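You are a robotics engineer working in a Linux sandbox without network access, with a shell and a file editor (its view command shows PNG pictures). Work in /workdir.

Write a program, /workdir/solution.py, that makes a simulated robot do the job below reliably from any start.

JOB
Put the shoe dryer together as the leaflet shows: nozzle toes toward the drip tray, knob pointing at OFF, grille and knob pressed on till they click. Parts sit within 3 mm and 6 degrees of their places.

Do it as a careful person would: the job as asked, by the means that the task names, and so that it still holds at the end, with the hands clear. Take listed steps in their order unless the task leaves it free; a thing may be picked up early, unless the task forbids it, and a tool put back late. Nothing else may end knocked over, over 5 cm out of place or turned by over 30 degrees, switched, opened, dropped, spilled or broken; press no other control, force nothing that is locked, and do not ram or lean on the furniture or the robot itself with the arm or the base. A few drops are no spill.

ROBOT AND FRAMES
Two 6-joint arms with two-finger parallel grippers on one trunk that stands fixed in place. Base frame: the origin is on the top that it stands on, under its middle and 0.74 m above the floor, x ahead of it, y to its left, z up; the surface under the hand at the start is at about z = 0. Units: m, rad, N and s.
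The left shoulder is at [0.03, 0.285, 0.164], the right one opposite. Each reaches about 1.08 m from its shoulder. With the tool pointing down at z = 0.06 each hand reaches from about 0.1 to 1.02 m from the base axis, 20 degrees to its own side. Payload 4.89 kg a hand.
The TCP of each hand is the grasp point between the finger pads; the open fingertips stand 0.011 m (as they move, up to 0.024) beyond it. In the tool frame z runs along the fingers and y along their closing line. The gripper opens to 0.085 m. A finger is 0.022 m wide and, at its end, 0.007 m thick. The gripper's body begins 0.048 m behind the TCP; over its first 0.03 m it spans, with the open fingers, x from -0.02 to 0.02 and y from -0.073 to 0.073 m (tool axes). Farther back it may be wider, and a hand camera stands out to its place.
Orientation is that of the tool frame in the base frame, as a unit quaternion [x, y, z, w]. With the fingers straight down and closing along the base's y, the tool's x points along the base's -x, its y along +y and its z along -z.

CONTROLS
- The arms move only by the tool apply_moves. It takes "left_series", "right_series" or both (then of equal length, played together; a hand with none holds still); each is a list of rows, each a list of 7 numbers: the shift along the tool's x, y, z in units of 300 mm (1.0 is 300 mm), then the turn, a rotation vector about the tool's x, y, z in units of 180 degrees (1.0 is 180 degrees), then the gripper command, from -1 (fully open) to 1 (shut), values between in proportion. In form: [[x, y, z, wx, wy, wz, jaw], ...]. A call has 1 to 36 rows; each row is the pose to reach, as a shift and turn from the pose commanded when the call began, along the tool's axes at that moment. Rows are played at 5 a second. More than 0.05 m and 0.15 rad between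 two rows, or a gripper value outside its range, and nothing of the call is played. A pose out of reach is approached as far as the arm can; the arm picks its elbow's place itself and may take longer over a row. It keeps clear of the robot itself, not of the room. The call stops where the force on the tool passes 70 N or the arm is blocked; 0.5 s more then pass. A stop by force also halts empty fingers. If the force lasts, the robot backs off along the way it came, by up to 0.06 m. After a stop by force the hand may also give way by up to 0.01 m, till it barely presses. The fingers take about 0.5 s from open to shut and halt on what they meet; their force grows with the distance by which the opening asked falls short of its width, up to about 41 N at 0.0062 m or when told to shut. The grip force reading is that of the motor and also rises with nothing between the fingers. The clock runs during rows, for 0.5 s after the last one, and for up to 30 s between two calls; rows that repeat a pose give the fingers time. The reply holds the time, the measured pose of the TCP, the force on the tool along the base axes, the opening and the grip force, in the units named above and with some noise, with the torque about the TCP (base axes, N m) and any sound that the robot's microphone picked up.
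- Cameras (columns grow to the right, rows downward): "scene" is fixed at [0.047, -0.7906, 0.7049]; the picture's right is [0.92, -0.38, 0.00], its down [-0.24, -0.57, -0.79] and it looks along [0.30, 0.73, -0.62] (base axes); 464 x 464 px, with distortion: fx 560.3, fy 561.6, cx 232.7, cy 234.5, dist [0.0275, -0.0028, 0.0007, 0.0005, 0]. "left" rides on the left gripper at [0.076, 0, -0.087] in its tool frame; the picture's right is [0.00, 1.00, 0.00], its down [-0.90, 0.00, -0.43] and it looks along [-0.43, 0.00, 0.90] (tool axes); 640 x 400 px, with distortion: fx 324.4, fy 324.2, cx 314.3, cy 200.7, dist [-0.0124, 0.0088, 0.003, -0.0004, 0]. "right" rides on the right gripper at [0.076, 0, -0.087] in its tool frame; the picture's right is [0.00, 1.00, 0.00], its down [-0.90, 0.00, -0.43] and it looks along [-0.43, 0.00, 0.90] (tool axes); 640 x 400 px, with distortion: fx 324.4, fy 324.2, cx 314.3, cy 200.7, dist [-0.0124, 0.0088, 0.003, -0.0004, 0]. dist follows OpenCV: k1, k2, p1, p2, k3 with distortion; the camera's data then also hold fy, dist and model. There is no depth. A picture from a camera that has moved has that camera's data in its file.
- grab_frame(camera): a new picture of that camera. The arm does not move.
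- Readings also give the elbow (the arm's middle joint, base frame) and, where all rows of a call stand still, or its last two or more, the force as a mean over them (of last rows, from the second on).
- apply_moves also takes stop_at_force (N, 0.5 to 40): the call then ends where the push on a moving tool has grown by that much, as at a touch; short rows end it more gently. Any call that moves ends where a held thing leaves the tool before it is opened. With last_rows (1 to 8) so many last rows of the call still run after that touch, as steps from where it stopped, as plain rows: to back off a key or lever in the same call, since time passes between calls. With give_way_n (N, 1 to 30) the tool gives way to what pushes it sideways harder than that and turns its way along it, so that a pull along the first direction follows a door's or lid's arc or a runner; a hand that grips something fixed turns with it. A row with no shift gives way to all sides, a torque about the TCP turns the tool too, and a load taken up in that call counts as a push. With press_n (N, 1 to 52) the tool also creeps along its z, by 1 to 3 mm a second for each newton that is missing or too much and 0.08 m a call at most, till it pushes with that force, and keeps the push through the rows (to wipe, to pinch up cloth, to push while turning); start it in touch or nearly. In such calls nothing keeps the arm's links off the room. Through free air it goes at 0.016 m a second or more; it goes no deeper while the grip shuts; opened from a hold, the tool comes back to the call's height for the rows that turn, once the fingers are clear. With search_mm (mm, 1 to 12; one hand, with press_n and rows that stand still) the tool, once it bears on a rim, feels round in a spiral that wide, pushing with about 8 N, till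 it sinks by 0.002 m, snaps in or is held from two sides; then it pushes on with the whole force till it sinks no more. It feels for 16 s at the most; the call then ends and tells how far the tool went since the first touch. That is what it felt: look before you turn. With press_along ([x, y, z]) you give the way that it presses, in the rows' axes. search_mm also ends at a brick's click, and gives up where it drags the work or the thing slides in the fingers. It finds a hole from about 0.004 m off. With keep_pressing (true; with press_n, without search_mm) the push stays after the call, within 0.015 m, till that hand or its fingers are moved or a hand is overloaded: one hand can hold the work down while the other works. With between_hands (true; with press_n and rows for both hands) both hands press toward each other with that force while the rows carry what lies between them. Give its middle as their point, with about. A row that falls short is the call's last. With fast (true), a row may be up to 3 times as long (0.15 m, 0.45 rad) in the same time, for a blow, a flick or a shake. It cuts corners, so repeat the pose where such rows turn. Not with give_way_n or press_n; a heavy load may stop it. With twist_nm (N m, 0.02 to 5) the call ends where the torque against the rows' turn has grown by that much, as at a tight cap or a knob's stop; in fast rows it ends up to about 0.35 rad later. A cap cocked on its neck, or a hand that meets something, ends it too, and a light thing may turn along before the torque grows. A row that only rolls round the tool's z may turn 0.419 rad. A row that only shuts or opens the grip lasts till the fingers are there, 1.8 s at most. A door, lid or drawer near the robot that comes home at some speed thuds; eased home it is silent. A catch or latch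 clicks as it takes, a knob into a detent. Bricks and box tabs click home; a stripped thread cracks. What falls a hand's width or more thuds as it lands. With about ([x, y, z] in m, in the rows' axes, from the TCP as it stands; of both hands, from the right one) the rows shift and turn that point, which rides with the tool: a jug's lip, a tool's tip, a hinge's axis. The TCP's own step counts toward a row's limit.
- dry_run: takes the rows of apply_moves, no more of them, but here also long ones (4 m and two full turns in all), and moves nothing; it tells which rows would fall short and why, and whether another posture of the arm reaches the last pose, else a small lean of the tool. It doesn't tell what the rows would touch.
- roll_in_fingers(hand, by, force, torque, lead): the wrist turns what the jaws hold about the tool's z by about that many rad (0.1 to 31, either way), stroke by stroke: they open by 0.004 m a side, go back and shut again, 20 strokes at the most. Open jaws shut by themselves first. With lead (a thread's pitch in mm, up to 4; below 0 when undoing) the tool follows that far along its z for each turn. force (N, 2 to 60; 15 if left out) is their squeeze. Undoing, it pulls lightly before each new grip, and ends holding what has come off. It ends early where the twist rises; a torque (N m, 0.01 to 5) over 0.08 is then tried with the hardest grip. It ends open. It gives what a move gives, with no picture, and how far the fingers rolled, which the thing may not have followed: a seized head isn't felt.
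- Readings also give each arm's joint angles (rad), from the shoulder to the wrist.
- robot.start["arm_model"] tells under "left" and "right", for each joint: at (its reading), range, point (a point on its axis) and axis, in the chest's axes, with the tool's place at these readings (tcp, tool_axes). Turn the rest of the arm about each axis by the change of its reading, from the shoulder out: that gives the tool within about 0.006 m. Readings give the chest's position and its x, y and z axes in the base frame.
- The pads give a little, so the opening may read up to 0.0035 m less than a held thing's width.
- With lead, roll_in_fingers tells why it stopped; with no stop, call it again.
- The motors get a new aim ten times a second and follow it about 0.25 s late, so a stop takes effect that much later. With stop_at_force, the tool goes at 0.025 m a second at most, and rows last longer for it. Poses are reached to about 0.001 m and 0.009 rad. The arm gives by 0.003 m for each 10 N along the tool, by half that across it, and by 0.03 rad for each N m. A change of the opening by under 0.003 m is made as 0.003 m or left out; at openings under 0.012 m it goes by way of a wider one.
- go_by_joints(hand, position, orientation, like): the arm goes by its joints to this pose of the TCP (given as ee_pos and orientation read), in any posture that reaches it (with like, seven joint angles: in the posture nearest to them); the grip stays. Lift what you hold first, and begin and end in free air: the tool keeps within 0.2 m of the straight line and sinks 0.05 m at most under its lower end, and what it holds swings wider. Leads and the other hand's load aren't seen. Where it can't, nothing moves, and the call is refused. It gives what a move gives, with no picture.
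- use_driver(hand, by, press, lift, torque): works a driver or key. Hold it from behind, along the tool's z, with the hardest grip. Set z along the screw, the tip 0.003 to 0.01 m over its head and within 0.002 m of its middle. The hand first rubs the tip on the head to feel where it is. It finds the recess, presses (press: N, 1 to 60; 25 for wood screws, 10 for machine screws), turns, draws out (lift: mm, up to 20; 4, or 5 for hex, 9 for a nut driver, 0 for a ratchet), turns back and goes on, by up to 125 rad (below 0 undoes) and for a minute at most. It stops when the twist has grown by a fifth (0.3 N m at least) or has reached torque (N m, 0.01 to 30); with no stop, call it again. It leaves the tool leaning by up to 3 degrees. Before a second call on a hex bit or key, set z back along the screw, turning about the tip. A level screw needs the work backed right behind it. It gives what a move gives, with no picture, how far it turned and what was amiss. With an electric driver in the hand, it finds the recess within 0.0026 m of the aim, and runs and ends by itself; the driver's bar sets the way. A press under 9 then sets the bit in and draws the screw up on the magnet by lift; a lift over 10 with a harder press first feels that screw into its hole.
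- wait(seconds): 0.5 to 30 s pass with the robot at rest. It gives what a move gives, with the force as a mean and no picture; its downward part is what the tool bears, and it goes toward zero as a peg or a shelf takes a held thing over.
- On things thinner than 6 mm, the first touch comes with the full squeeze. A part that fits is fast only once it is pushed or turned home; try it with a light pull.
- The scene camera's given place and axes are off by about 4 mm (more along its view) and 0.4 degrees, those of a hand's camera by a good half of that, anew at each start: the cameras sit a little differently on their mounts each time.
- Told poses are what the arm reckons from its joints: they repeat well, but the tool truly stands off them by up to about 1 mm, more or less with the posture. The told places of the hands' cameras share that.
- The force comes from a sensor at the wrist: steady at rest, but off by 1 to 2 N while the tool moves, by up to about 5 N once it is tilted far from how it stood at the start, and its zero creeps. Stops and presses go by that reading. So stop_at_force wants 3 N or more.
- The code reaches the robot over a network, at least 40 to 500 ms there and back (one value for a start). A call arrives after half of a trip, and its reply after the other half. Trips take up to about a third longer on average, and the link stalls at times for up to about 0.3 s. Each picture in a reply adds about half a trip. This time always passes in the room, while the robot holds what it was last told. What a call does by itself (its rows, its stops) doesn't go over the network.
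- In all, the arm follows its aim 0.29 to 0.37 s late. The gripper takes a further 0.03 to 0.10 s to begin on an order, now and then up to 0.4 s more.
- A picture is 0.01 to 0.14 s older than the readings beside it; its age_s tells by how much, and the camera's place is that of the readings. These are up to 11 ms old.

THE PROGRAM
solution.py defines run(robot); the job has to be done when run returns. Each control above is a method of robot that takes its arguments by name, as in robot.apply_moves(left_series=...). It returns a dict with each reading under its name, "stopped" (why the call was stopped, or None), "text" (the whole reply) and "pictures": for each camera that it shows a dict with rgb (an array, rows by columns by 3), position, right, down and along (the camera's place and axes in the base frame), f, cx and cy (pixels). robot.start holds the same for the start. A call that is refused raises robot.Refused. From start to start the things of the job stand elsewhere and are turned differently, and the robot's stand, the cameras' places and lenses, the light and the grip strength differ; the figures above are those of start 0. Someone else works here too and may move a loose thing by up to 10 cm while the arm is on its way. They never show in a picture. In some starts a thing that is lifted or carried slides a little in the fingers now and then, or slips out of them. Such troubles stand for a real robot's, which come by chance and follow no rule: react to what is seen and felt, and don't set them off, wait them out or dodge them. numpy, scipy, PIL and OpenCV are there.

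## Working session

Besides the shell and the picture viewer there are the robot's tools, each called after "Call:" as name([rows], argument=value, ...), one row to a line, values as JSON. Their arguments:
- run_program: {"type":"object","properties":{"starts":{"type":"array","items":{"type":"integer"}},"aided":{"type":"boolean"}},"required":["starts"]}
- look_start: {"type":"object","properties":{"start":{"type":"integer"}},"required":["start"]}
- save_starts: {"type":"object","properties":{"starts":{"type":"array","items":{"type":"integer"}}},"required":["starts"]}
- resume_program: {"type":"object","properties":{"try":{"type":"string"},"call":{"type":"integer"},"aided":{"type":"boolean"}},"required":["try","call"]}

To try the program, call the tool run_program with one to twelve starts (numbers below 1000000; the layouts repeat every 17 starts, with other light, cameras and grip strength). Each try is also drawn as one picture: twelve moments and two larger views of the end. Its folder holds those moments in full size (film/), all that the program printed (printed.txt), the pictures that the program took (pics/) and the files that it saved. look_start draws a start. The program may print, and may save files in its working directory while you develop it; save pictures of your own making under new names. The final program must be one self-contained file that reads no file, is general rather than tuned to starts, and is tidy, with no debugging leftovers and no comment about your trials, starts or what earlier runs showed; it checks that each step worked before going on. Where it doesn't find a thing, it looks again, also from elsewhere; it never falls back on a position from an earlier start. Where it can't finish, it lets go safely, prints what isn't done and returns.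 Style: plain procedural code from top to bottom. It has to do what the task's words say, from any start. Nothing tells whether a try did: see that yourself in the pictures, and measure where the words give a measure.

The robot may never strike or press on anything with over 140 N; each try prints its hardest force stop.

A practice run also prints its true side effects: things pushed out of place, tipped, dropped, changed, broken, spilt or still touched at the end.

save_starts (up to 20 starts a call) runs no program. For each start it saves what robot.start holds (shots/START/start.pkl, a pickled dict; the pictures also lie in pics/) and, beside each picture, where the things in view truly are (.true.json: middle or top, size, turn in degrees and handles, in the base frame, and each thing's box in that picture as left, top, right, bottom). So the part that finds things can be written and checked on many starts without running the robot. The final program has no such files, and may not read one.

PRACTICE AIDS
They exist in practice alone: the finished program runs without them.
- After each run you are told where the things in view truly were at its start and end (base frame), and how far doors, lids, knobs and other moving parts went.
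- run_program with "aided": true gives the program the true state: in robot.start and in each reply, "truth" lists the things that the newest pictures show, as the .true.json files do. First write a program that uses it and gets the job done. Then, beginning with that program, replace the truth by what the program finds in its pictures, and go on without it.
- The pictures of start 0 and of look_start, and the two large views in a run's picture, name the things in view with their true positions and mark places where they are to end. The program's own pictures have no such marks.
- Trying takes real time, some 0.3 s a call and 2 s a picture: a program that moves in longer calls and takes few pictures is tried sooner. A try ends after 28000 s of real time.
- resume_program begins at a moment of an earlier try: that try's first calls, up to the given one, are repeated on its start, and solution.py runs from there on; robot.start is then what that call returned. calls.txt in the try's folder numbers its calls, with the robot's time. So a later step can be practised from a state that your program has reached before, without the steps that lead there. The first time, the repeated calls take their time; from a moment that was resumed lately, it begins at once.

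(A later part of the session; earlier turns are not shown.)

```bash
cd /workdir; ls -la dev; wc -l dev/p*.py; cat dev/p1_arm.py
```

```text
total 742876
drwxr-xr-x 2 agent agent      4096 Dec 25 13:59 .
drwxr-xr-x 7 agent agent      4096 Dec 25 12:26 ..
-rw-r--r-- 1 agent agent 760443101 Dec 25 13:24 cache.pkl
-rw-r--r-- 1 agent agent       595 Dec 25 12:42 dsheet.py
-rw-r--r-- 1 agent agent      1101 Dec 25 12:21 geo.py
-rw-r--r-- 1 agent agent      2303 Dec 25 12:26 kin0.py
-rw-r--r-- 1 agent agent     31673 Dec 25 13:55 layouts.pkl
-rw-r--r-- 1 agent agent      1397 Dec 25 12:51 m_body.py
-rw-r--r-- 1 agent agent      1863 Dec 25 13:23 m_body2.py
-rw-r--r-- 1 agent agent      3067 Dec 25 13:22 m_cal.py
-rw-r--r-- 1 agent agent      2025 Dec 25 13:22 m_fing.py
-rw-r--r-- 1 agent agent      4298 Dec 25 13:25 m_parts.py
-rw-r--r-- 1 agent agent      1427 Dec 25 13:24 mk_cache.py
-rw-r--r-- 1 agent agent     16457 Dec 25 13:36 p1_arm.py
-rw-r--r-- 1 agent agent     14664 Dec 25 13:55 p2_fit.py
-rw-r--r-- 1 agent agent      4323 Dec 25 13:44 p3_things.py
-rw-r--r-- 1 agent agent     12422 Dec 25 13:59 p4_find.py
-rw-r--r-- 1 agent agent     16191 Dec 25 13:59 p5_plan.py
-rw-r--r-- 1 agent agent      9382 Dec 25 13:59 p6_look.py
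-rw-r--r-- 1 agent agent     16649 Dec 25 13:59 p7_job.py
-rw-r--r-- 1 agent agent       326 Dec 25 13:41 run_find.sh
-rw-r--r-- 1 agent agent       728 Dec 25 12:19 sheet.py
-rw-r--r-- 1 agent agent       514 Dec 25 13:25 t1.py
-rw-r--r-- 1 agent agent      1191 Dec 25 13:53 t2.py
-rw-r--r-- 1 agent agent      1756 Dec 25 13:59 t_find.py
-rw-r--r-- 1 agent agent      1485 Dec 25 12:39 t_plan.py
-rw-r--r-- 1 agent agent      2516 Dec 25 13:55 t_plan2.py
-rw-r--r-- 1 agent agent      4416 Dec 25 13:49 vlib.py
-rw-r--r-- 1 agent agent      2314 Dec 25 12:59 x_base.py
-rw-r--r-- 1 agent agent      3613 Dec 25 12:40 x_collect.py
-rw-r--r-- 1 agent agent      2936 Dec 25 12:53 x_insert.py
-rw-r--r-- 1 agent agent      3060 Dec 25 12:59 x_insert2.py
-rw-r--r-- 1 agent agent      1135 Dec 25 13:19 x_small.py
-rw-r--r-- 1 agent agent      2224 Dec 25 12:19 xlib.py
  369 dev/p1_arm.py
  262 dev/p2_fit.py
   78 dev/p3_things.py
  217 dev/p4_find.py
  289 dev/p5_plan.py
  209 dev/p6_look.py
  373 dev/p7_job.py
 1797 total
"""Assembles the shoe dryer as its leaflet shows.

The hand cameras find the table's walls, the leaflet, the dryer body and the loose parts by
fitting shape models to the pictures. Each part is then gripped by whichever arm gets at it,
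measured in the fingers, lined up with its place, pushed home by feel and checked by sight.
Lengths are in metres. A pose is a 4 x 4 matrix, in the base frame unless it is said otherwise.
"""
import cv2
import numpy as np
from scipy.ndimage import maximum_filter
from scipy.spatial.transform import Rotation

HANDS = ("left", "right")
OTHER = {"left": "right", "right": "left"}
MIRROR = {"left": np.array([1.0, 1.0, 1.0]), "right": np.array([1.0, -1.0, 1.0])}
UP = np.array([0.0, 0.0, 1.0])
FULL_OPEN = 0.085

state = {}


class Trouble(Exception):
    """A step did not go as it should."""


# ---------------------------------------------------------------- poses

def shift(x=0.0, y=0.0, z=0.0):
    pose = np.eye(4)
    pose[:3, 3] = x, y, z
    return pose


def turn(axis, degrees):
    pose = np.eye(4)
    pose[:3, :3] = Rotation.from_euler(axis, degrees, degrees=True).as_matrix()
    return pose


def inverse(pose):
    return np.linalg.inv(pose)


def carry(pose, points):
    return np.asarray(points) @ pose[:3, :3].T + pose[:3, 3]


def nudged(pose, step):
    """The pose shifted by step[:3] and turned about its own origin by the rotation vector step[3:]."""
    new = pose.copy()
    new[:3, :3] = Rotation.from_rotvec(step[3:]).as_matrix() @ pose[:3, :3]
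    new[:3, 3] += step[:3]
    return new


def difference(pose, reference):
    """The step with which nudged() takes the reference to the pose."""
    spin = Rotation.from_matrix(pose[:3, :3] @ reference[:3, :3].T).as_rotvec()
    return np.r_[pose[:3, 3] - reference[:3, 3], spin]


def heading(pose):
    return np.degrees(np.arctan2(pose[1, 0], pose[0, 0]))


def unit(vectors):
    return vectors / np.maximum(np.linalg.norm(vectors, axis=-1, keepdims=True), 1e-12)


DOWN = turn("y", 180)


# ---------------------------------------------------------------- the arms

ARM_ROOT = np.array([0.06, 0.42, 0.164])
UPPER_ARM, FOREARM, SIDE_STEP, WRIST, HAND_LENGTH = 0.425, 0.392, 0.134, 0.1, 0.242
JOINT_LOW = np.array([-2.9, -1.6, 0.15, -1.1, 0.35, -3.0])
JOINT_HIGH = np.array([2.9, 1.9, 2.82, 4.7, 2.79, 3.0])
LINK_RADII = np.repeat([0.068, 0.051, 0.068, 0.045, 0.048], [3, 8, 4, 8, 10])
SHOULDER_BALLS, FOREARM_BALLS, WRIST_BALLS = slice(0, 11), slice(15, 21), slice(23, 33)


def arm_shape(hand, joints):
    """Tool poses, and the middles of the balls that wrap the links, for rows of joint angles."""
    q = np.atleast_2d(joints)
    zero = np.zeros(len(q))
    ahead = np.stack([np.cos(q[:, 0]), -np.sin(q[:, 0]), zero], 1)
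    aside = np.stack([np.sin(q[:, 0]), np.cos(q[:, 0]), zero], 1)
    pitch = q[:, 1] + q[:, 2] - q[:, 3]

    def way(angle):
        return np.sin(angle)[:, None] * ahead + np.cos(angle)[:, None] * UP

    def along(origin, direction, lengths):
        return origin[:, None] + direction[:, None] * np.array(lengths)[:, None]

    upper, fore, neck = way(q[:, 1]), way(q[:, 1] + q[:, 2]), way(pitch + np.pi / 2)
    axes = np.stack([ahead, aside, zero[:, None] + UP], 2)
    axes = axes @ Rotation.from_euler("YXZ", np.c_[pitch, q[:, 4] - np.pi / 2, q[:, 5]]).as_matrix() @ DOWN[:3, :3]
    root = zero[:, None] + ARM_ROOT
    elbow = root + UPPER_ARM * upper
    wrist = elbow + FOREARM * fore
    head = wrist - SIDE_STEP * aside + WRIST * neck
    balls = np.concatenate([
        along(root, -aside, [0.08, 0.12, 0.155]),
        along(root - 0.138 * aside, upper, np.linspace(0.06, 0.365, 8)),
        along(elbow, -aside, [0.015, 0.06, 0.11, 0.155]),
        along(elbow - 0.007 * aside, fore, np.linspace(0.06, 0.35, 8)),
        along(wrist, aside, [0.018, -0.03, -0.075]),
        along(wrist - SIDE_STEP * aside, neck, [-0.025, 0.015, 0.055]),
        along(head, axes[:, :, 2], [-0.025, 0.015, 0.055, 0.095])], 1)
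    mirror = MIRROR[hand]
    tools = np.tile(np.eye(4), (len(q), 1, 1))
    tools[:, :3, :3] = axes * mirror * mirror[:, None]
    tools[:, :3, 3] = (head + HAND_LENGTH * axes[:, :, 2]) * mirror
    return tools, balls * mirror


def joints_for(hand, tools):
    """Joint angles, elbow up, for tool poses; a row is NaN where its pose is out of reach."""
    tools = np.asarray(tools).reshape(-1, 4, 4)
    mirror = MIRROR[hand]
    axes = tools[:, :3, :3] * mirror * mirror[:, None]
    head = tools[:, :3, 3] * mirror - HAND_LENGTH * axes[:, :, 2] - ARM_ROOT
    radius = np.hypot(head[:, 0], head[:, 1])
    with np.errstate(invalid="ignore"):
        pan = np.arctan2(head[:, 1], head[:, 0]) + np.arcsin(SIDE_STEP / np.maximum(radius, SIDE_STEP))
        local = Rotation.from_euler("z", -pan[:, None]).as_matrix() @ axes @ DOWN[:3, :3]
        pitch = np.arctan2(local[:, 0, 2], local[:, 2, 2])
        lean = -np.arcsin(np.clip(local[:, 1, 2], -1, 1))
        roll = np.arctan2(local[:, 1, 0], local[:, 1, 1])
        out = np.sqrt(radius ** 2 - SIDE_STEP ** 2) - WRIST * np.cos(pitch)
        high = head[:, 2] + WRIST * np.sin(pitch)
        elbow = np.arccos((out ** 2 + high ** 2 - UPPER_ARM ** 2 - FOREARM ** 2) / (2 * UPPER_ARM * FOREARM))
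        lift = np.arctan2(out, high) - np.arctan2(FOREARM * np.sin(elbow), UPPER_ARM + FOREARM * np.cos(elbow))
    q = np.stack([-pan, lift, elbow, lift + elbow - pitch, lean + np.pi / 2, roll], 1)
    q[~(np.all((q > JOINT_LOW) & (q < JOINT_HIGH), 1) & (radius > 0.17))] = np.nan
    return q


def tip_reach(opening):
    """How far the fingertips stand beyond the TCP at this opening."""
    return np.sqrt(0.05715 ** 2 - (opening / 2 - 0.0049) ** 2) - 0.032


def hand_balls(opening):
    """Balls (x, y, z, radius) that wrap the gripper and its camera, in the tool frame."""
    half, tip = opening / 2, tip_reach(opening)
    balls = [(0, 0, -0.125, 0.043), (0, 0, -0.098, 0.042), (0.055, 0, -0.113, 0.016)]
    for side in (1, -1):
        balls += [(0.084, 0.008 * side, -0.099, 0.026), (0, 0.016 * side, -0.068, 0.021),
                  (-0.044, 0.011 * side, -0.088, 0.018), (-0.044, 0.011 * side, -0.115, 0.018),
                  (0, side * (0.04 + 0.28 * half), -0.088, 0.021), (0, side * (0.025 + 0.7 * half), -0.064, 0.02)]
        for x in (-0.0072, 0.0, 0.0072):
            balls += [(x, side * (half + 0.0037), tip - back, 0.0039) for back in (0.0039, 0.011, 0.022)]
        for x in (-0.004, 0.004):
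            balls += [(x, side * (half + 0.009), tip - back, 0.006) for back in (0.012, 0.022, 0.033)]
            balls += [(2.5 * x, side * (half + out), tip - 0.05, 0.01) for out in (0.007, 0.022)]
    return np.array(balls)


def joints_now(hand):
    return np.delete(np.array(state["reading"][hand + "_joint angles"], float), 2)


def tool_now(hand):
    pose = shift(*state["reading"][hand + "_ee_pos"])
    pose[:3, :3] = Rotation.from_quat(state["reading"][hand + "_orientation"]).as_matrix()
    return pose


def opening_now(hand):
    return float(np.clip(state["reading"][hand + "_grip_width"], 0, FULL_OPEN))


def whole_arm(hand, joints=None):
    """All balls (x, y, z, radius) of an arm and its hand."""
    tools, links = arm_shape(hand, joints_now(hand) if joints is None else joints)
    grip = hand_balls(opening_now(hand))
    grip = grip[grip[:, 3] > 0.005]
    return np.r_[np.c_[links[0], LINK_RADII], np.c_[carry(tools[0], grip[:, :3]), grip[:, 3]]]


# ---------------------------------------------------------------- keeping clear

def block(pose, half_x, half_y, low, high, rounding=0.0, berth=0.0):
    """An obstacle: a prism with rounded corners, and the extra berth that it is given."""
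    return pose @ shift(z=(low + high) / 2), np.array([half_x, half_y, (high - low) / 2]), rounding, berth


FIXTURES = [block(shift(), 0.052, 0.052, 0, 0.09, 0.052, 0.006),
            block(shift(-0.02), 0.095, 0.026, 0.085, 0.12, 0.01, 0.006),
            block(shift(z=0.1) @ turn("y", -15), 0.026, 0.026, 0, 1.0, 0.026, 0.012)]
FIXTURES += [block(shift(0.06, y), radius, radius, 0, top, radius, 0.006)
             for y in (0.42, -0.42) for radius, top in ((0.076, 0.05), (0.064, 0.228))]
OWN_FOOT = {"left": (3, 4), "right": (5, 6)}


def block_distance(obstacle, points):
    pose, half, rounding, berth = obstacle
    over = np.abs((points - pose[:3, 3]) @ pose[:3, :3]) - half
    flat = over[..., :2] + rounding
    flat = np.linalg.norm(np.maximum(flat, 0), axis=-1) + np.minimum(flat.max(-1), 0) - rounding
    high = over[..., 2]
    return np.hypot(np.maximum(flat, 0), np.maximum(high, 0)) + np.minimum(np.maximum(flat, high), 0) - berth


def ball_distance(points, radii, balls):
    """For each row of points, the least gap between their balls and the given ones."""
    square = (points ** 2).sum(-1)[..., None] + (balls[..., None, :, :3] ** 2).sum(-1)
    square = square - 2 * points @ np.swapaxes(balls[..., :3], -1, -2)
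    return (np.sqrt(np.maximum(square, 0)) - radii[:, None] - balls[..., None, :, 3]).min((-1, -2))


def clearance(hand, joints, obstacles, opening, load=None, other_arm=None):
    """For each row of joint angles, the least room that the arm, the hand and its load have to spare."""
    joints = np.atleast_2d(joints)
    room = np.full(len(joints), -1.0)
    valid = ~np.isnan(joints).any(1)
    if not valid.any():
        return room
    tools, links = arm_shape(hand, joints[valid])
    grip = hand_balls(opening)
    grip[:, 3] += np.where(grip[:, 3] > 0.012, 0.003, 0.0)
    bare = len(LINK_RADII) + len(grip)
    if load is not None:
        grip = np.r_[grip, load]
    points = np.concatenate([links, grip[:, :3] @ np.swapaxes(tools[:, :3, :3], 1, 2) + tools[:, None, :3, 3]], 1)
    radii = np.r_[LINK_RADII + 0.006, grip[:, 3]]
    gaps = np.minimum(state["far wall"] - points[..., 0], state["left wall"] - points[..., 1]) - 0.004
    gaps = np.minimum(gaps, points[..., 1] + 0.95)
    gaps[:, :bare] = np.minimum(gaps[:, :bare], points[:, :bare, 2] + 0.002)
    for index, obstacle in enumerate(FIXTURES + obstacles):
        pose, half = obstacle[:2]
        near = ((points - pose[:3, 3]) ** 2).sum(-1) < (np.linalg.norm(half) + radii + 0.06) ** 2
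        near[:, :WRIST_BALLS.start if index in OWN_FOOT[hand] else 4] = False
        if near.any():
            gaps[near] = np.minimum(gaps[near], block_distance(obstacle, points[near]))
    gaps -= radii
    least = gaps.min(1)
    own = np.concatenate([links, np.broadcast_to(LINK_RADII[:, None], links.shape[:2] + (1,))], 2)
    coarse = np.flatnonzero((radii > 0.005) | (np.arange(len(radii)) >= bare))
    for first, balls in ((WRIST_BALLS.start, SHOULDER_BALLS), (WRIST_BALLS.stop, FOREARM_BALLS)):
        outer = coarse[coarse >= first]
        least = np.minimum(least, ball_distance(points[:, outer], radii[outer], own[:, balls]) - 0.008)
    if other_arm is not None:
        least = np.minimum(least, ball_distance(points[:, coarse], radii[coarse], other_arm) - 0.012)
    room[valid] = least
    return room


def joint_line(start, end):
    steps = np.abs(end - start) @ [0.7, 0.7, 0.5, 0.35, 0.3, 0.14] / 0.02
    return np.linspace(start, end, int(steps) + 2)


def tool_line(start, end, step=0.02):
    """Tool poses along the straight way between two poses, both ends included."""
    gap = difference(end, start)
    count = int(max(np.linalg.norm(gap[:3]), 0.3 * np.linalg.norm(gap[3:])) / step) + 1
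    return np.array([nudged(start, gap * k / count) for k in range(count + 1)])


def find_path(hand, start, goal, room_at, berth=0.015, tries=150):
    """Corners of a free way in joint space, or None. It keeps the berth, except close to tight ends."""
    ends = np.array([start, goal])
    end_room = np.minimum(room_at(ends), berth) - 0.002
    if end_room[1] < -0.003:
        return None

    def free(a, b):
        line = joint_line(a, b)
        away = np.abs(line[:, None] - ends) @ [0.7, 0.7, 0.5, 0.35, 0.3, 0.14]
        needed = np.minimum((end_room + 0.1 * np.maximum(away - 0.03, 0)).min(1), berth)
        heads = arm_shape(hand, line)[1][:, -4, :2] * MIRROR[hand][:2] - ARM_ROOT[:2]
        if np.linalg.norm(heads, axis=1).min() < 0.16:
            return False
        return all((room_at(line[k::3]) >= needed[k::3]).all() for k in range(min(3, len(line))))

    if free(start, goal):
        return [start, goal]
    tools = arm_shape(hand, ends)[0]
    trees = [[(start, None)], [(goal, None)]]
    random = np.random.default_rng(0)
    for attempt in range(tries):
        if attempt < 8:
            via = joints_for(hand, shift(z=0.06 * (attempt // 2 + 1)) @ tools[attempt % 2])[0]
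        else:
            mix = random.uniform()
            via = mix * start + (1 - mix) * goal
            jog = random.normal(size=6) * [0.1, 0.1, 0.08, 0.15, 0.15, 0.3] * random.choice([0.5, 1.0, 1.8])
            via = joints_for(hand, nudged(arm_shape(hand, via)[0][0], jog + [0, 0, 0.06, 0, 0, 0]))[0]
        if room_at(via)[0] < 0.5 * berth:
            continue
        joined = []
        for tree in trees:
            order = np.argsort([np.abs(node - via) @ [3, 3, 2, 1, 1, 0.5] for node, _ in tree])
            parent = next((k for k in order[:2] if free(tree[k][0], via)), None)
            if parent is not None:
                tree.append((via, parent))
                joined.append(tree)
        if len(joined) == 2:
            halves = []
            for tree in trees:
                halves.append([tree[-1]])
                while halves[-1][-1][1] is not None:
                    halves[-1].append(tree[halves[-1][-1][1]])
            corners = [node for node, _ in halves[0][::-1] + halves[1][1:]]
            path, at = [start], 0
            while at < len(corners) - 1:
                at = next(k for k in range(len(corners) - 1, at, -1) if k == at + 1 or free(corners[at], corners[k]))
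                path.append(corners[at])
            return path
    return None


# ---------------------------------------------------------------- moving

def play(hand, poses, origin=None, **options):
    """Moves the tool through the poses, taken as steps from the origin (the measured pose if none is given)."""
    origin = tool_now(hand) if origin is None else origin
    for first in range(0, len(poses), 36):
        rows = []
        for pose in poses[first:first + 36]:
            step = inverse(origin) @ pose
            spin = Rotation.from_matrix(step[:3, :3]).as_rotvec()
            rows.append([*map(float, step[:3, 3] / 0.3), *map(float, spin / np.pi), state["jaw"][hand]])
        state["reading"] = state["robot"].apply_moves(**{hand + "_series": rows}, **options)
        if state["reading"]["stopped"]:
            break
        origin = poses[first + len(rows) - 1]
    return state["reading"]["stopped"]


def glide(hand, goal, step=0.035, **options):
    """Moves the tool straight to the goal; tells why it stopped short, if it did."""
    poses = list(tool_line(tool_now(hand), goal, step)[1:])
    return play(hand, poses + ([] if options else poses[-1:]), **options)


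def follow(hand, path):
    """Moves the arm along a way in joint space."""
    poses = []
    for start, end in zip(path, path[1:]):
        line = np.linspace(start, end, 60)
        tools = arm_shape(hand, line)[0]
        shifts = np.linalg.norm(np.diff(tools[:, :3, 3], axis=0), axis=1) / 0.04
        spins = Rotation.from_matrix(tools[1:, :3, :3] @ np.swapaxes(tools[:-1, :3, :3], 1, 2)).magnitude() / 0.135
        swings = np.abs(np.diff(line, axis=0)).max(1) / 0.16
        rows = np.r_[0, np.cumsum(np.max([shifts, spins, swings], 0) + 1e-9)]
        marks = np.interp(np.linspace(0, rows[-1], int(rows[-1]) + 2)[1:], rows, np.linspace(0, 1, 60))
        poses += list(arm_shape(hand, start + np.r_[marks, 1.0][:, None] * (end - start))[0])
    stopped = play(hand, poses, arm_shape(hand, path[0])[0][0])
    if stopped:
        raise Trouble(f"the {hand} arm was stopped on its way: {stopped}")
    if np.linalg.norm(tool_now(hand)[:3, 3] - poses[-1][:3, 3]) > 0.01:
        raise Trouble(f"the {hand} arm fell short of its aim")


def set_jaws(hand, opening):
    state["jaw"][hand] = float(np.clip(1 - 2 * opening / FULL_OPEN, -1, 1))
    play(hand, [tool_now(hand)] * 2)


def model_joints(hand):
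    """The joint angles at which the arm model gives the measured tool pose."""
    joints = joints_for(hand, tool_now(hand))[0]
    return joints if np.abs(joints - joints_now(hand)).max() < 0.05 else joints_now(hand)
```

```bash
cd /workdir; cat dev/p2_fit.py dev/p3_things.py
```

```text
# ---------------------------------------------------------------- shape models

TONES = {"dark": (-0.33, -0.33, -0.33), "light": (0.33, 0.33, 0.33), "pale": (-0.6, 0.0, 1.0),
         "slate": (-1.4, 0.0, 0.9), "blue": (-0.7, 0.0, 0.7), "red": (0.7, -0.7, 0.0), "green": (-1.0, 0.85, 0.0), "any": (0.0, 0.0, 0.0)}


def ring(half_x, half_y, z, rounding=0.0, x=0.0, y=0.0, facets=4):
    """A rounded rectangle, counterclockwise seen from above."""
    points = []
    for corner, (sx, sy) in enumerate(((1, 1), (-1, 1), (-1, -1), (1, -1))):
        for angle in np.linspace(0, np.pi / 2, facets + 1 if rounding else 1) + corner * np.pi / 2:
            points.append((x + sx * (half_x - rounding) + rounding * np.cos(angle),
                           y + sy * (half_y - rounding) + rounding * np.sin(angle), z))
    return np.array(points)


def circle(radius, z, x=0.0, y=0.0, facets=36):
    angles = np.arange(facets) * 2 * np.pi / facets
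    return np.c_[x + radius * np.cos(angles), y + radius * np.sin(angles), np.full(facets, z)]


def prism(lower, top, tone, creases=False):
    return lower, np.c_[lower[:, :2], np.full(len(lower), top)], tone, creases


def build_model(solids, marks=()):
    """Solids are convex (lower ring, upper ring, tone, whether the upper rim shows as a crease).

    Marks are (ring, tone) on upward faces. The model lists their edges, each with the normals
    of the two faces that meet in it, and the planes that bound each solid.
    """
    edges, hulls = [], []
    for index, (lower, upper, tone, creases) in enumerate(solids):
        lower_next, upper_next = np.roll(lower, -1, 0), np.roll(upper, -1, 0)
        sides = unit(np.cross(upper_next - lower, upper - lower_next))
        caps = unit(np.array([-np.cross(lower, lower_next).sum(0), np.cross(upper, upper_next).sum(0)]))
        normals = np.r_[sides, caps]
        hulls.append(np.c_[normals, (np.r_[lower, upper] @ normals.T).max(0)])
        for k in range(len(lower)):
            edges += [(lower[k], lower_next[k], sides[k], caps[0], TONES[tone], (index, 0, 0)),
                      (upper[k], upper_next[k], sides[k], caps[1], TONES[tone], (index, creases, 0)),
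                      (lower[k], upper[k], sides[k], sides[k - 1], TONES[tone], (index, 0, 0))]
    for points, tone in marks:
        for a, b in zip(points, np.roll(points, -1, 0)):
            edges.append((a, b, unit(np.cross(b - a, UP)), UP, TONES[tone], (-1, 0, 1)))
    model = dict(zip(("from", "to", "side", "cap", "tone", "role"), np.array(edges, float).transpose(1, 0, 2)))
    width = max(len(hull) for hull in hulls)
    model["hulls"] = np.array([np.r_[hull, np.repeat(hull[:1], width - len(hull), 0)] for hull in hulls])
    model["solid tones"] = np.array([TONES[solid[2]] for solid in solids])
    model["rings"] = [np.r_[solid[0], solid[1]] for solid in solids]
    model["corners"] = np.concatenate(model["rings"])
    model["middle"] = (model["corners"].min(0) + model["corners"].max(0)) / 2
    model["half"] = np.ptp(model["corners"], axis=0) / 2
    return model


def pierce(model, eye, points):
    """Where the rays from the eye (at 0) to the points (at 1) enter each solid; inf where they miss it."""
    hulls = model["hulls"]
    slope = np.tensordot(points - eye, hulls[..., :3], (1, 2))
    slope[np.abs(slope) < 1e-12] = 1e-12
    reach = (hulls[..., 3] - hulls[..., :3] @ eye) / slope
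    enter = np.where(slope < 0, reach, 0).max(-1)
    return np.where(enter < np.where(slope > 0, reach, np.inf).min(-1), enter, np.inf)


def outline(model, eye, spacing):
    """Points on the model's edges that show from the eye: place, direction, outward way, tone and edge number."""
    ray = eye - (model["from"] + model["to"]) / 2
    side, cap = (model["side"] * ray).sum(1) > 0, (model["cap"] * ray).sum(1) > 0
    owner, crease, mark = model["role"].T
    chosen = np.flatnonzero(np.where(mark > 0, cap, (side != cap) | (side & cap & (crease > 0))))
    ends = np.cumsum(np.linalg.norm(model["to"][chosen] - model["from"][chosen], axis=1))
    stations = np.arange(spacing / 2, ends[-1], spacing)
    slot = np.searchsorted(ends, stations)
    edge = chosen[slot]
    direction = unit(model["to"][edge] - model["from"][edge])
    points = model["to"][edge] - direction * (ends[slot] - stations)[:, None]
    across = unit(np.cross(direction, points - eye))
    outward = model["side"][edge] + model["cap"][edge] * (side != cap)[edge, None] * (mark[edge, None] == 0)
    outward = across * np.sign((across * outward).sum(1))[:, None]
    enter = pierce(model, eye, points + 0.0005 * outward)
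    rim = ((side != cap) & (mark == 0))[edge]
    alike = (model["tone"][edge, None] == model["solid tones"]).all(-1) & rim[:, None]
    foreign = owner[edge, None] != np.arange(len(model["hulls"]))
    keep = ~(foreign & ((enter < 0.99) | (alike & np.isfinite(enter)))).any(1)
    tones = model["tone"][edge] * (rim | (mark[edge] > 0))[:, None]
    return points[keep], direction[keep], outward[keep], tones[keep], edge[keep]


# ---------------------------------------------------------------- pictures

def camera_pose(view):
    return view["tool"] @ state["mount"][view["hand"]]


def project(view, points, camera=None):
    """Pixels and depths of points."""
    camera = camera_pose(view) if camera is None else camera
    local = (points - camera[:3, 3]) @ camera[:3, :3]
    depth = local[..., 2]
    x, y = np.moveaxis(np.clip(local[..., :2] / np.maximum(depth, 1e-3)[..., None], -3, 3), -1, 0)
    k1, k2, p1, p2, k3 = view["dist"]
    r2 = np.minimum(x * x + y * y, 2.0)
    gain = 1 + r2 * (k1 + r2 * (k2 + r2 * k3))
    u = x * gain + 2 * p1 * x * y + p2 * (r2 + 2 * x * x)
    v = y * gain + p1 * (r2 + 2 * y * y) + 2 * p2 * x * y
    return np.stack([u * view["f"] + view["cx"], v * view["fy"] + view["cy"]], -1), depth


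def sample(image, pixels):
    """The image's values at a two-dimensional array of pixel places."""
    return cv2.remap(image, pixels.astype(np.float32), None, cv2.INTER_LINEAR, borderMode=cv2.BORDER_REPLICATE)


def in_sight(view, points, others=()):
    """Which points lie in the picture with neither the robot nor one of the other things in front of them."""
    pixels, depth = project(view, points)
    rows, columns = view["cover"].shape
    u, v = np.moveaxis(np.round(pixels).astype(int), -1, 0)
    clear = (u > 3) & (v > 3) & (u < columns - 4) & (v < rows - 4) & (depth > 0.02)
    clear &= depth < view["cover"][np.clip(v, 0, rows - 1), np.clip(u, 0, columns - 1)]
    clear[clear] = ~hidden(camera_pose(view)[:3, 3], points[clear], [*others, *view["load"]])
    return clear


def hidden(eye, points, others):
    """Which points have one of the things between them and the eye."""
    covered = np.zeros(len(points), bool)
    rays = unit(points - eye)
    for thing in others:
        model, back = MODELS[thing["kind"]], inverse(thing["pose"])
        towards = carry(thing["pose"], model["middle"]) - eye
        near = np.flatnonzero(towards @ towards - (rays @ towards) ** 2 < model["half"] @ model["half"])
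        if len(near):
            covered[near] |= (pierce(model, carry(back, eye), carry(back, points[near])) < 0.99).any(1)
    return covered


def finger_shapes(opening):
    """Corner points of convex pieces that cover the fingers, in the tool frame."""
    half, tip = opening / 2, tip_reach(opening)
    pieces = []
    for side in (1, -1):
        for wide, inner, outer, back, front in ((0.0115, 0.0, 0.008, 0.04, 0.0), (0.01, 0.006, 0.016, 0.05, 0.006),
                                                (0.015, 0.004, 0.036, 0.06, 0.036), (0.021, -0.004, 0.045, 0.075, 0.043)):
            pieces.append(np.array([(x, side * (half + y), tip - z)
                                    for x in (-wide, wide) for y in (inner, outer) for z in (back, front)]))
    return pieces


def make_view(hand, picture):
    """A picture with its camera's data, the tool's pose and the depth at which the robot covers each pixel."""
    told = shift(*picture["position"])
    told[:3, :3] = Rotation.from_matrix(np.array([picture[k] for k in ("right", "down", "along")]).T).as_matrix()
    if hand not in state["told mount"]:
        state["told mount"][hand] = state["mount"][hand] = inverse(tool_now(hand)) @ told
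    view = {key: picture[key] for key in ("f", "fy", "cx", "cy", "dist")}
    view.update(hand=hand, tool=tool_now(hand), opening=opening_now(hand), load=[])
    view["tool"][:3, :3] = told[:3, :3] @ state["told mount"][hand][:3, :3].T
    view["image"] = cv2.GaussianBlur(np.asarray(picture["rgb"], np.float32), (0, 0), 0.6)
    cover = np.full(view["image"].shape[:2], np.inf, np.float32)
    mast = [(-0.27 * z, 0, 0.1 + z, 0.026) for z in np.arange(0, 0.8, 0.025)]
    mast += [(x, 0, 0.103, 0.03) for x in np.arange(-0.1, 0.07, 0.02)] + [(0, 0, z, 0.053) for z in (0.015, 0.06)]
    feet = [(0.06, y, z, 0.066 if z else 0.076) for y in (0.42, -0.42) for z in np.arange(7) * 0.03]
    balls = np.r_[mast, feet, whole_arm(hand)[:WRIST_BALLS.start], whole_arm(OTHER[hand])]
    shell = unit(np.array([(x, y, z) for x in (-1, 0, 1) for y in (-1, 0, 1) for z in (-1, 0, 1) if x or y or z]))
    pixels, depths = project(view, balls[:, None, :3] + 1.05 * balls[:, 3:, None] * shell)
    for k in np.argsort(-depths.mean(1)):
        if depths[k].min() > 0.02:
            cv2.fillConvexPoly(cover, cv2.convexHull(pixels[k].astype(np.int32)), float(depths[k].min()))
    fingers = np.zeros(cover.shape, np.uint8)
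    for piece in finger_shapes(view["opening"]):
        pixels = project(view, carry(view["tool"], piece))[0]
        cv2.fillConvexPoly(fingers, cv2.convexHull(np.round(pixels).astype(np.int32)), 1)
    rim = 7 if hand in state["calibrated"] else 25
    cover[cv2.dilate(fingers, np.ones((rim, rim), np.uint8)) > 0] = 0
    view["cover"] = cover
    return view


def take_view(hand):
    view = make_view(hand, state["robot"].grab_frame(camera=hand)["pictures"][hand])
    held = state["held"].get(hand)
    if held:
        view["load"] = [{"kind": held["kind"], "pose": view["tool"] @ held["in hand"]}]
    return view


# ---------------------------------------------------------------- fitting models to edges

def edge_profiles(view, model, pose, others, span):
    """For each visible edge point, how well an edge of the right tone shows at each offset across it."""
    camera = camera_pose(view)
    eye = carry(inverse(pose), camera[:3, 3])
    distance = np.linalg.norm(eye - model["middle"])
    spacing = max(2.5 * distance / view["f"], np.linalg.norm(model["half"]) / 45)
    local, direction, outward, tones, edge = outline(model, eye, spacing)
    points = carry(pose, local)
    keep = np.ones(len(points), bool) if others is None else in_sight(view, points, others)
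    found = {"all": len(points), "points": points[keep], "local": local[keep], "edge": edge[keep]}
    if keep.sum() < 6:
        return None
    points, tones = points[keep], tones[keep]
    pixels, depth = project(view, points)
    tangent = unit(project(view, points + 1e-4 * direction[keep] @ pose[:3, :3].T)[0] - pixels)
    normal = tangent[:, ::-1] * [1, -1]
    away = project(view, points + 1e-4 * outward[keep] @ pose[:3, :3].T)[0] - pixels
    normal *= np.where((normal * away).sum(1) < 0, -1, 1)[:, None]
    offsets = np.arange(-span - 2, span + 2.1, 0.5)
    line = pixels[:, None] + offsets[:, None] * normal[:, None]
    colours = sum(sample(view["image"], line + k * tangent[:, None]) for k in (-1.2, 0, 1.2)) / 3
    steep = np.linalg.norm(colours[:, 5:-3] - colours[:, 3:-5], axis=-1)
    logs = np.log(colours + 8)
    tone = np.einsum("nsc,nc->ns", logs[:, :-8] - logs[:, 8:], tones)
    tone = np.where(tones.any(1)[:, None], tone, 0.5 * np.linalg.norm(logs[:, :-8] - logs[:, 8:], axis=-1))
    before, here, after = steep[:, :-2], steep[:, 1:-1], steep[:, 2:]
    peak = (here > before) & (here >= after)
    found["offsets"] = offsets[5:-5] + 0.25 * (before - after) / np.minimum(before - 2 * here + after, -1e-6) * peak
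    clear = np.clip(tone[:, 1:-1] / 0.12 - 0.25, 0, 1) * np.clip(here / 4 - 0.4, 0, 1)
    found["merit"] = peak * clear * np.sqrt(here / (here.max(1, keepdims=True) + 1e-6))
    scaled = (pixels - [view["cx"], view["cy"]]) / view["f"]
    pull = np.c_[normal, -(normal * scaled).sum(1)] @ camera[:3, :3].T * (view["f"] / depth)[:, None]
    found.update(pixels=pixels, normal=normal, slope=np.c_[pull, np.cross(points - pose[:3, 3], pull)])
    return found


def fit_model(views, model, pose, spread, others=(), spans=(7, 4, 3), anchor=None):
    """Moves the model onto the edges in the views.

    spread is how far (shifts and turns, base axes) the pose may be from the anchor, by default the
    given pose. The result has the pose, the share of the visible edge points that lie on an edge
    (support), the share of the points that are visible (seen), and the pose's information matrix.
    """
    anchor = pose if anchor is None else anchor
    prior = np.diag(1 / np.square(spread)) if np.ndim(spread) == 1 else np.linalg.inv(spread)
    result = {"pose": pose, "support": 0.0, "seen": 0.0, "information": np.zeros((6, 6)), "each": [None] * len(views)}
    for span in spans:
        profiles = [edge_profiles(view, model, pose, others, span) for view in views]
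        used = [found for found in profiles if found]
        if not used:
            return result
        offsets, merit, slope = (np.concatenate([found[key] for found in used]) for key in ("offsets", "merit", "slope"))
        rows, step, lag = np.arange(len(slope)), np.zeros(6), difference(pose, anchor)
        for width in np.geomspace(0.6 * span, max(0.6, 0.15 * span), 7):
            miss = offsets - (slope @ step)[:, None]
            best = np.argmax(merit / (1 + (miss / width) ** 2), 1)
            miss = miss[rows, best]
            weight = merit[rows, best] / (1 + (miss / width) ** 2) ** 2
            information = slope.T @ (slope * weight[:, None]) / max(width, 0.8) ** 2
            pull = slope.T @ (weight * miss) / max(width, 0.8) ** 2
            step += np.linalg.solve(information + prior, pull - prior @ (lag + step))
        pose = nudged(pose, step)
    good = (np.abs(miss) < 1.3) & (merit[rows, best] > 0.25)
    cuts = np.cumsum([len(found["slope"]) for found in used])[:-1]
    for found, hits, place, share in zip(used, *(np.split(x, cuts) for x in (good, offsets[rows, best], weight))):
        found.update(good=hits, place=place, weight=share)
    result.update(pose=pose, support=good.mean(), information=information, each=profiles,
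                  seen=max(len(found["slope"]) / found["all"] for found in used))
    return result


# ---------------------------------------------------------------- the things

def slanted_ring(back, front, half_x, rounding):
    """A cross-section of the nozzle between a point (y, z) on its back and one on its front."""
    (y, z), (dy, dz) = np.add(back, front) / 2, np.subtract(back, front)
    half_y = np.hypot(dy, dz) / 2
    section = ring(half_x, half_y, 0, min(rounding, half_y - 1e-4), facets=3)
    return carry(shift(0, y, z) @ turn("x", np.degrees(np.arctan2(dz, dy))), section)


NOZZLE_RINGS = [ring(0.018, 0.026, z, 0.0097, facets=3) for z in (0, 0.024)] + [
    slanted_ring(row[:2], row[2:4], *row[4:]) for row in 0.001 * np.array([
        (20.75, 44.35, -25.1, 41.8, 19.6, 11.4), (12.0, 65.0, -28.85, 55.6, 20.2, 13.3),
        (-2.1, 82.1, -32.5, 67.3, 20.8, 12.1), (-17.6, 93.1, -40.2, 74.9, 19.4, 10.9),
        (-33.25, 97.9, -46.55, 79.7, 18.2, 9.0), (-42.9, 98.1, -51.1, 84.2, 14.5, 7.2),
        (-50.0, 96.5, -54.2, 87.25, 9.75, 4.6)])]

LEAFLET_FACE = shift(0, -0.0964, 0.0065) @ turn("x", 60) @ shift(y=0.1495)

MODELS = {
    "leaflet": build_model([(*(carry(LEAFLET_FACE, ring(0.2097, 0.1495, z)) for z in (-0.005, 0)), "light", False)]),
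    "leaflet foot": build_model([prism(ring(0.2097, 0.02, 0, y=-0.077), 0.005, "light")]),
    "body": build_model(
        [prism(ring(0.1598, 0.0598, 0.0045, 0.0118), 0.0594, "pale"), prism(ring(0.148, 0.0325, 0.002, y=-0.0875), 0.0244, "pale")]
        + [prism(ring(0.0145, 0.0225, 0.06, 0.0062, x=x), 0.077, "dark") for x in (0.12, -0.12)],
        [(ring(0.00736, 0.0354, 0.0595, x=-0.07), "dark"), (circle(0.0359, 0.0595), "dark")]),
    "filter": build_model([prism(ring(0.00695, 0.0347, 0), 0.0535, "green", True)]),
    "wheel": build_model([prism(circle(0.032, 0), 0.0029, "red"), prism(circle(0.008, 0.0029, facets=20), 0.0266, "any", True)]),
    "knob": build_model([prism(circle(0.0153, 0, facets=28), 0.0182, "dark")], [(ring(0.0016, 0.00695, 0.0203, y=0.00795), "light")]),
    "grille": build_model(
        [prism(circle(0.035, 0), 0.005, "dark"), prism(circle(0.0409, 0.005), 0.0097, "dark"),
         prism(circle(0.0091, 0.0097, facets=20), 0.023, "any")], [(circle(0.0328, 0.0098), "any")]),
    "tray": build_model([(ring(0.1294, 0.02225, 0, 0.004), ring(0.1296, 0.0217, 0.0208, 0.004), "blue", False)]),
    "tube": build_model(
        [prism(ring(0.018, 0.026, 0, 0.0099), 0.075, "slate", True), prism(ring(0.01465, 0.0226, 0.075, 0.0062), 0.0908, "slate"),
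         (ring(0.01465, 0.0226, 0.0908, 0.0062), ring(0.0124, 0.0202, 0.095, 0.0041), "slate", False)],
        [(ring(0.01185, 0.0199, 0.0951, 0.0036), "dark")]),
    "nozzle": build_model([(lower, upper, "blue", False) for lower, upper in zip(NOZZLE_RINGS, NOZZLE_RINGS[1:])]),
}

# For each kind: its colour class, the turn after which it looks the same (0 if it is round),
# and the directions in its own frame that point up when it rests on the table, upright first.
KINDS = {
    "body": ("grey", 360, [(0, 0, 1)]),
    "leaflet": ("not table", 360, [(0, 0, 1)]),
    "leaflet foot": ("not table", 360, [(0, 0, 1)]),
    "tray": ("blue", 180, [(0, 0, 1), (0, 1, 0)]),
    "nozzle": ("blue", 360, [(0, 0, 1), (1, 0, 0.03), (-1, 0, 0.03), (0, 0.952, 0.306), (0, -0.92, -0.39)]),
    "wheel": ("red", 0, [(0, 0, 1)]),
    "filter": ("green", 180, [(0, 0, 1), (1, 0, 0), (0, 1, 0)]),
    "grille": ("dark", 0, [(0, 0, 1)]),
    "tube": ("dark", 180, [(0, 0, 1), (1, 0, 0), (0, 1, 0), (0, 0, -1)]),
    "knob": ("dark", 0, [(0, 0, 1), (1, 0, 0)]),
}


def resting(kind, up):
    """The pose of a thing that rests on the table with its middle over the origin."""
    pose = np.eye(4)
    pose[:3, :3] = Rotation.align_vectors([UP], [unit(np.array(up, float))])[0].as_matrix()
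    corners = carry(pose, MODELS[kind]["corners"])
    return shift(*-(corners.min(0) + corners.max(0))[:2] / 2, 0 if up[2] == 1 else -corners[:, 2].min()) @ pose


def model_distance(kind, pose, points):
    """About how far the points lie outside the thing; below zero inside it."""
    hulls = MODELS[kind]["hulls"]
    local = carry(inverse(pose), points)
    return np.min([(local @ hull[:, :3].T - hull[:, 3]).max(-1) for hull in hulls], 0)


def middle(thing):
    return carry(thing["pose"], MODELS[thing["kind"]]["middle"])


def is_upright(pose):
    return pose[2, 2] > 0.98
```

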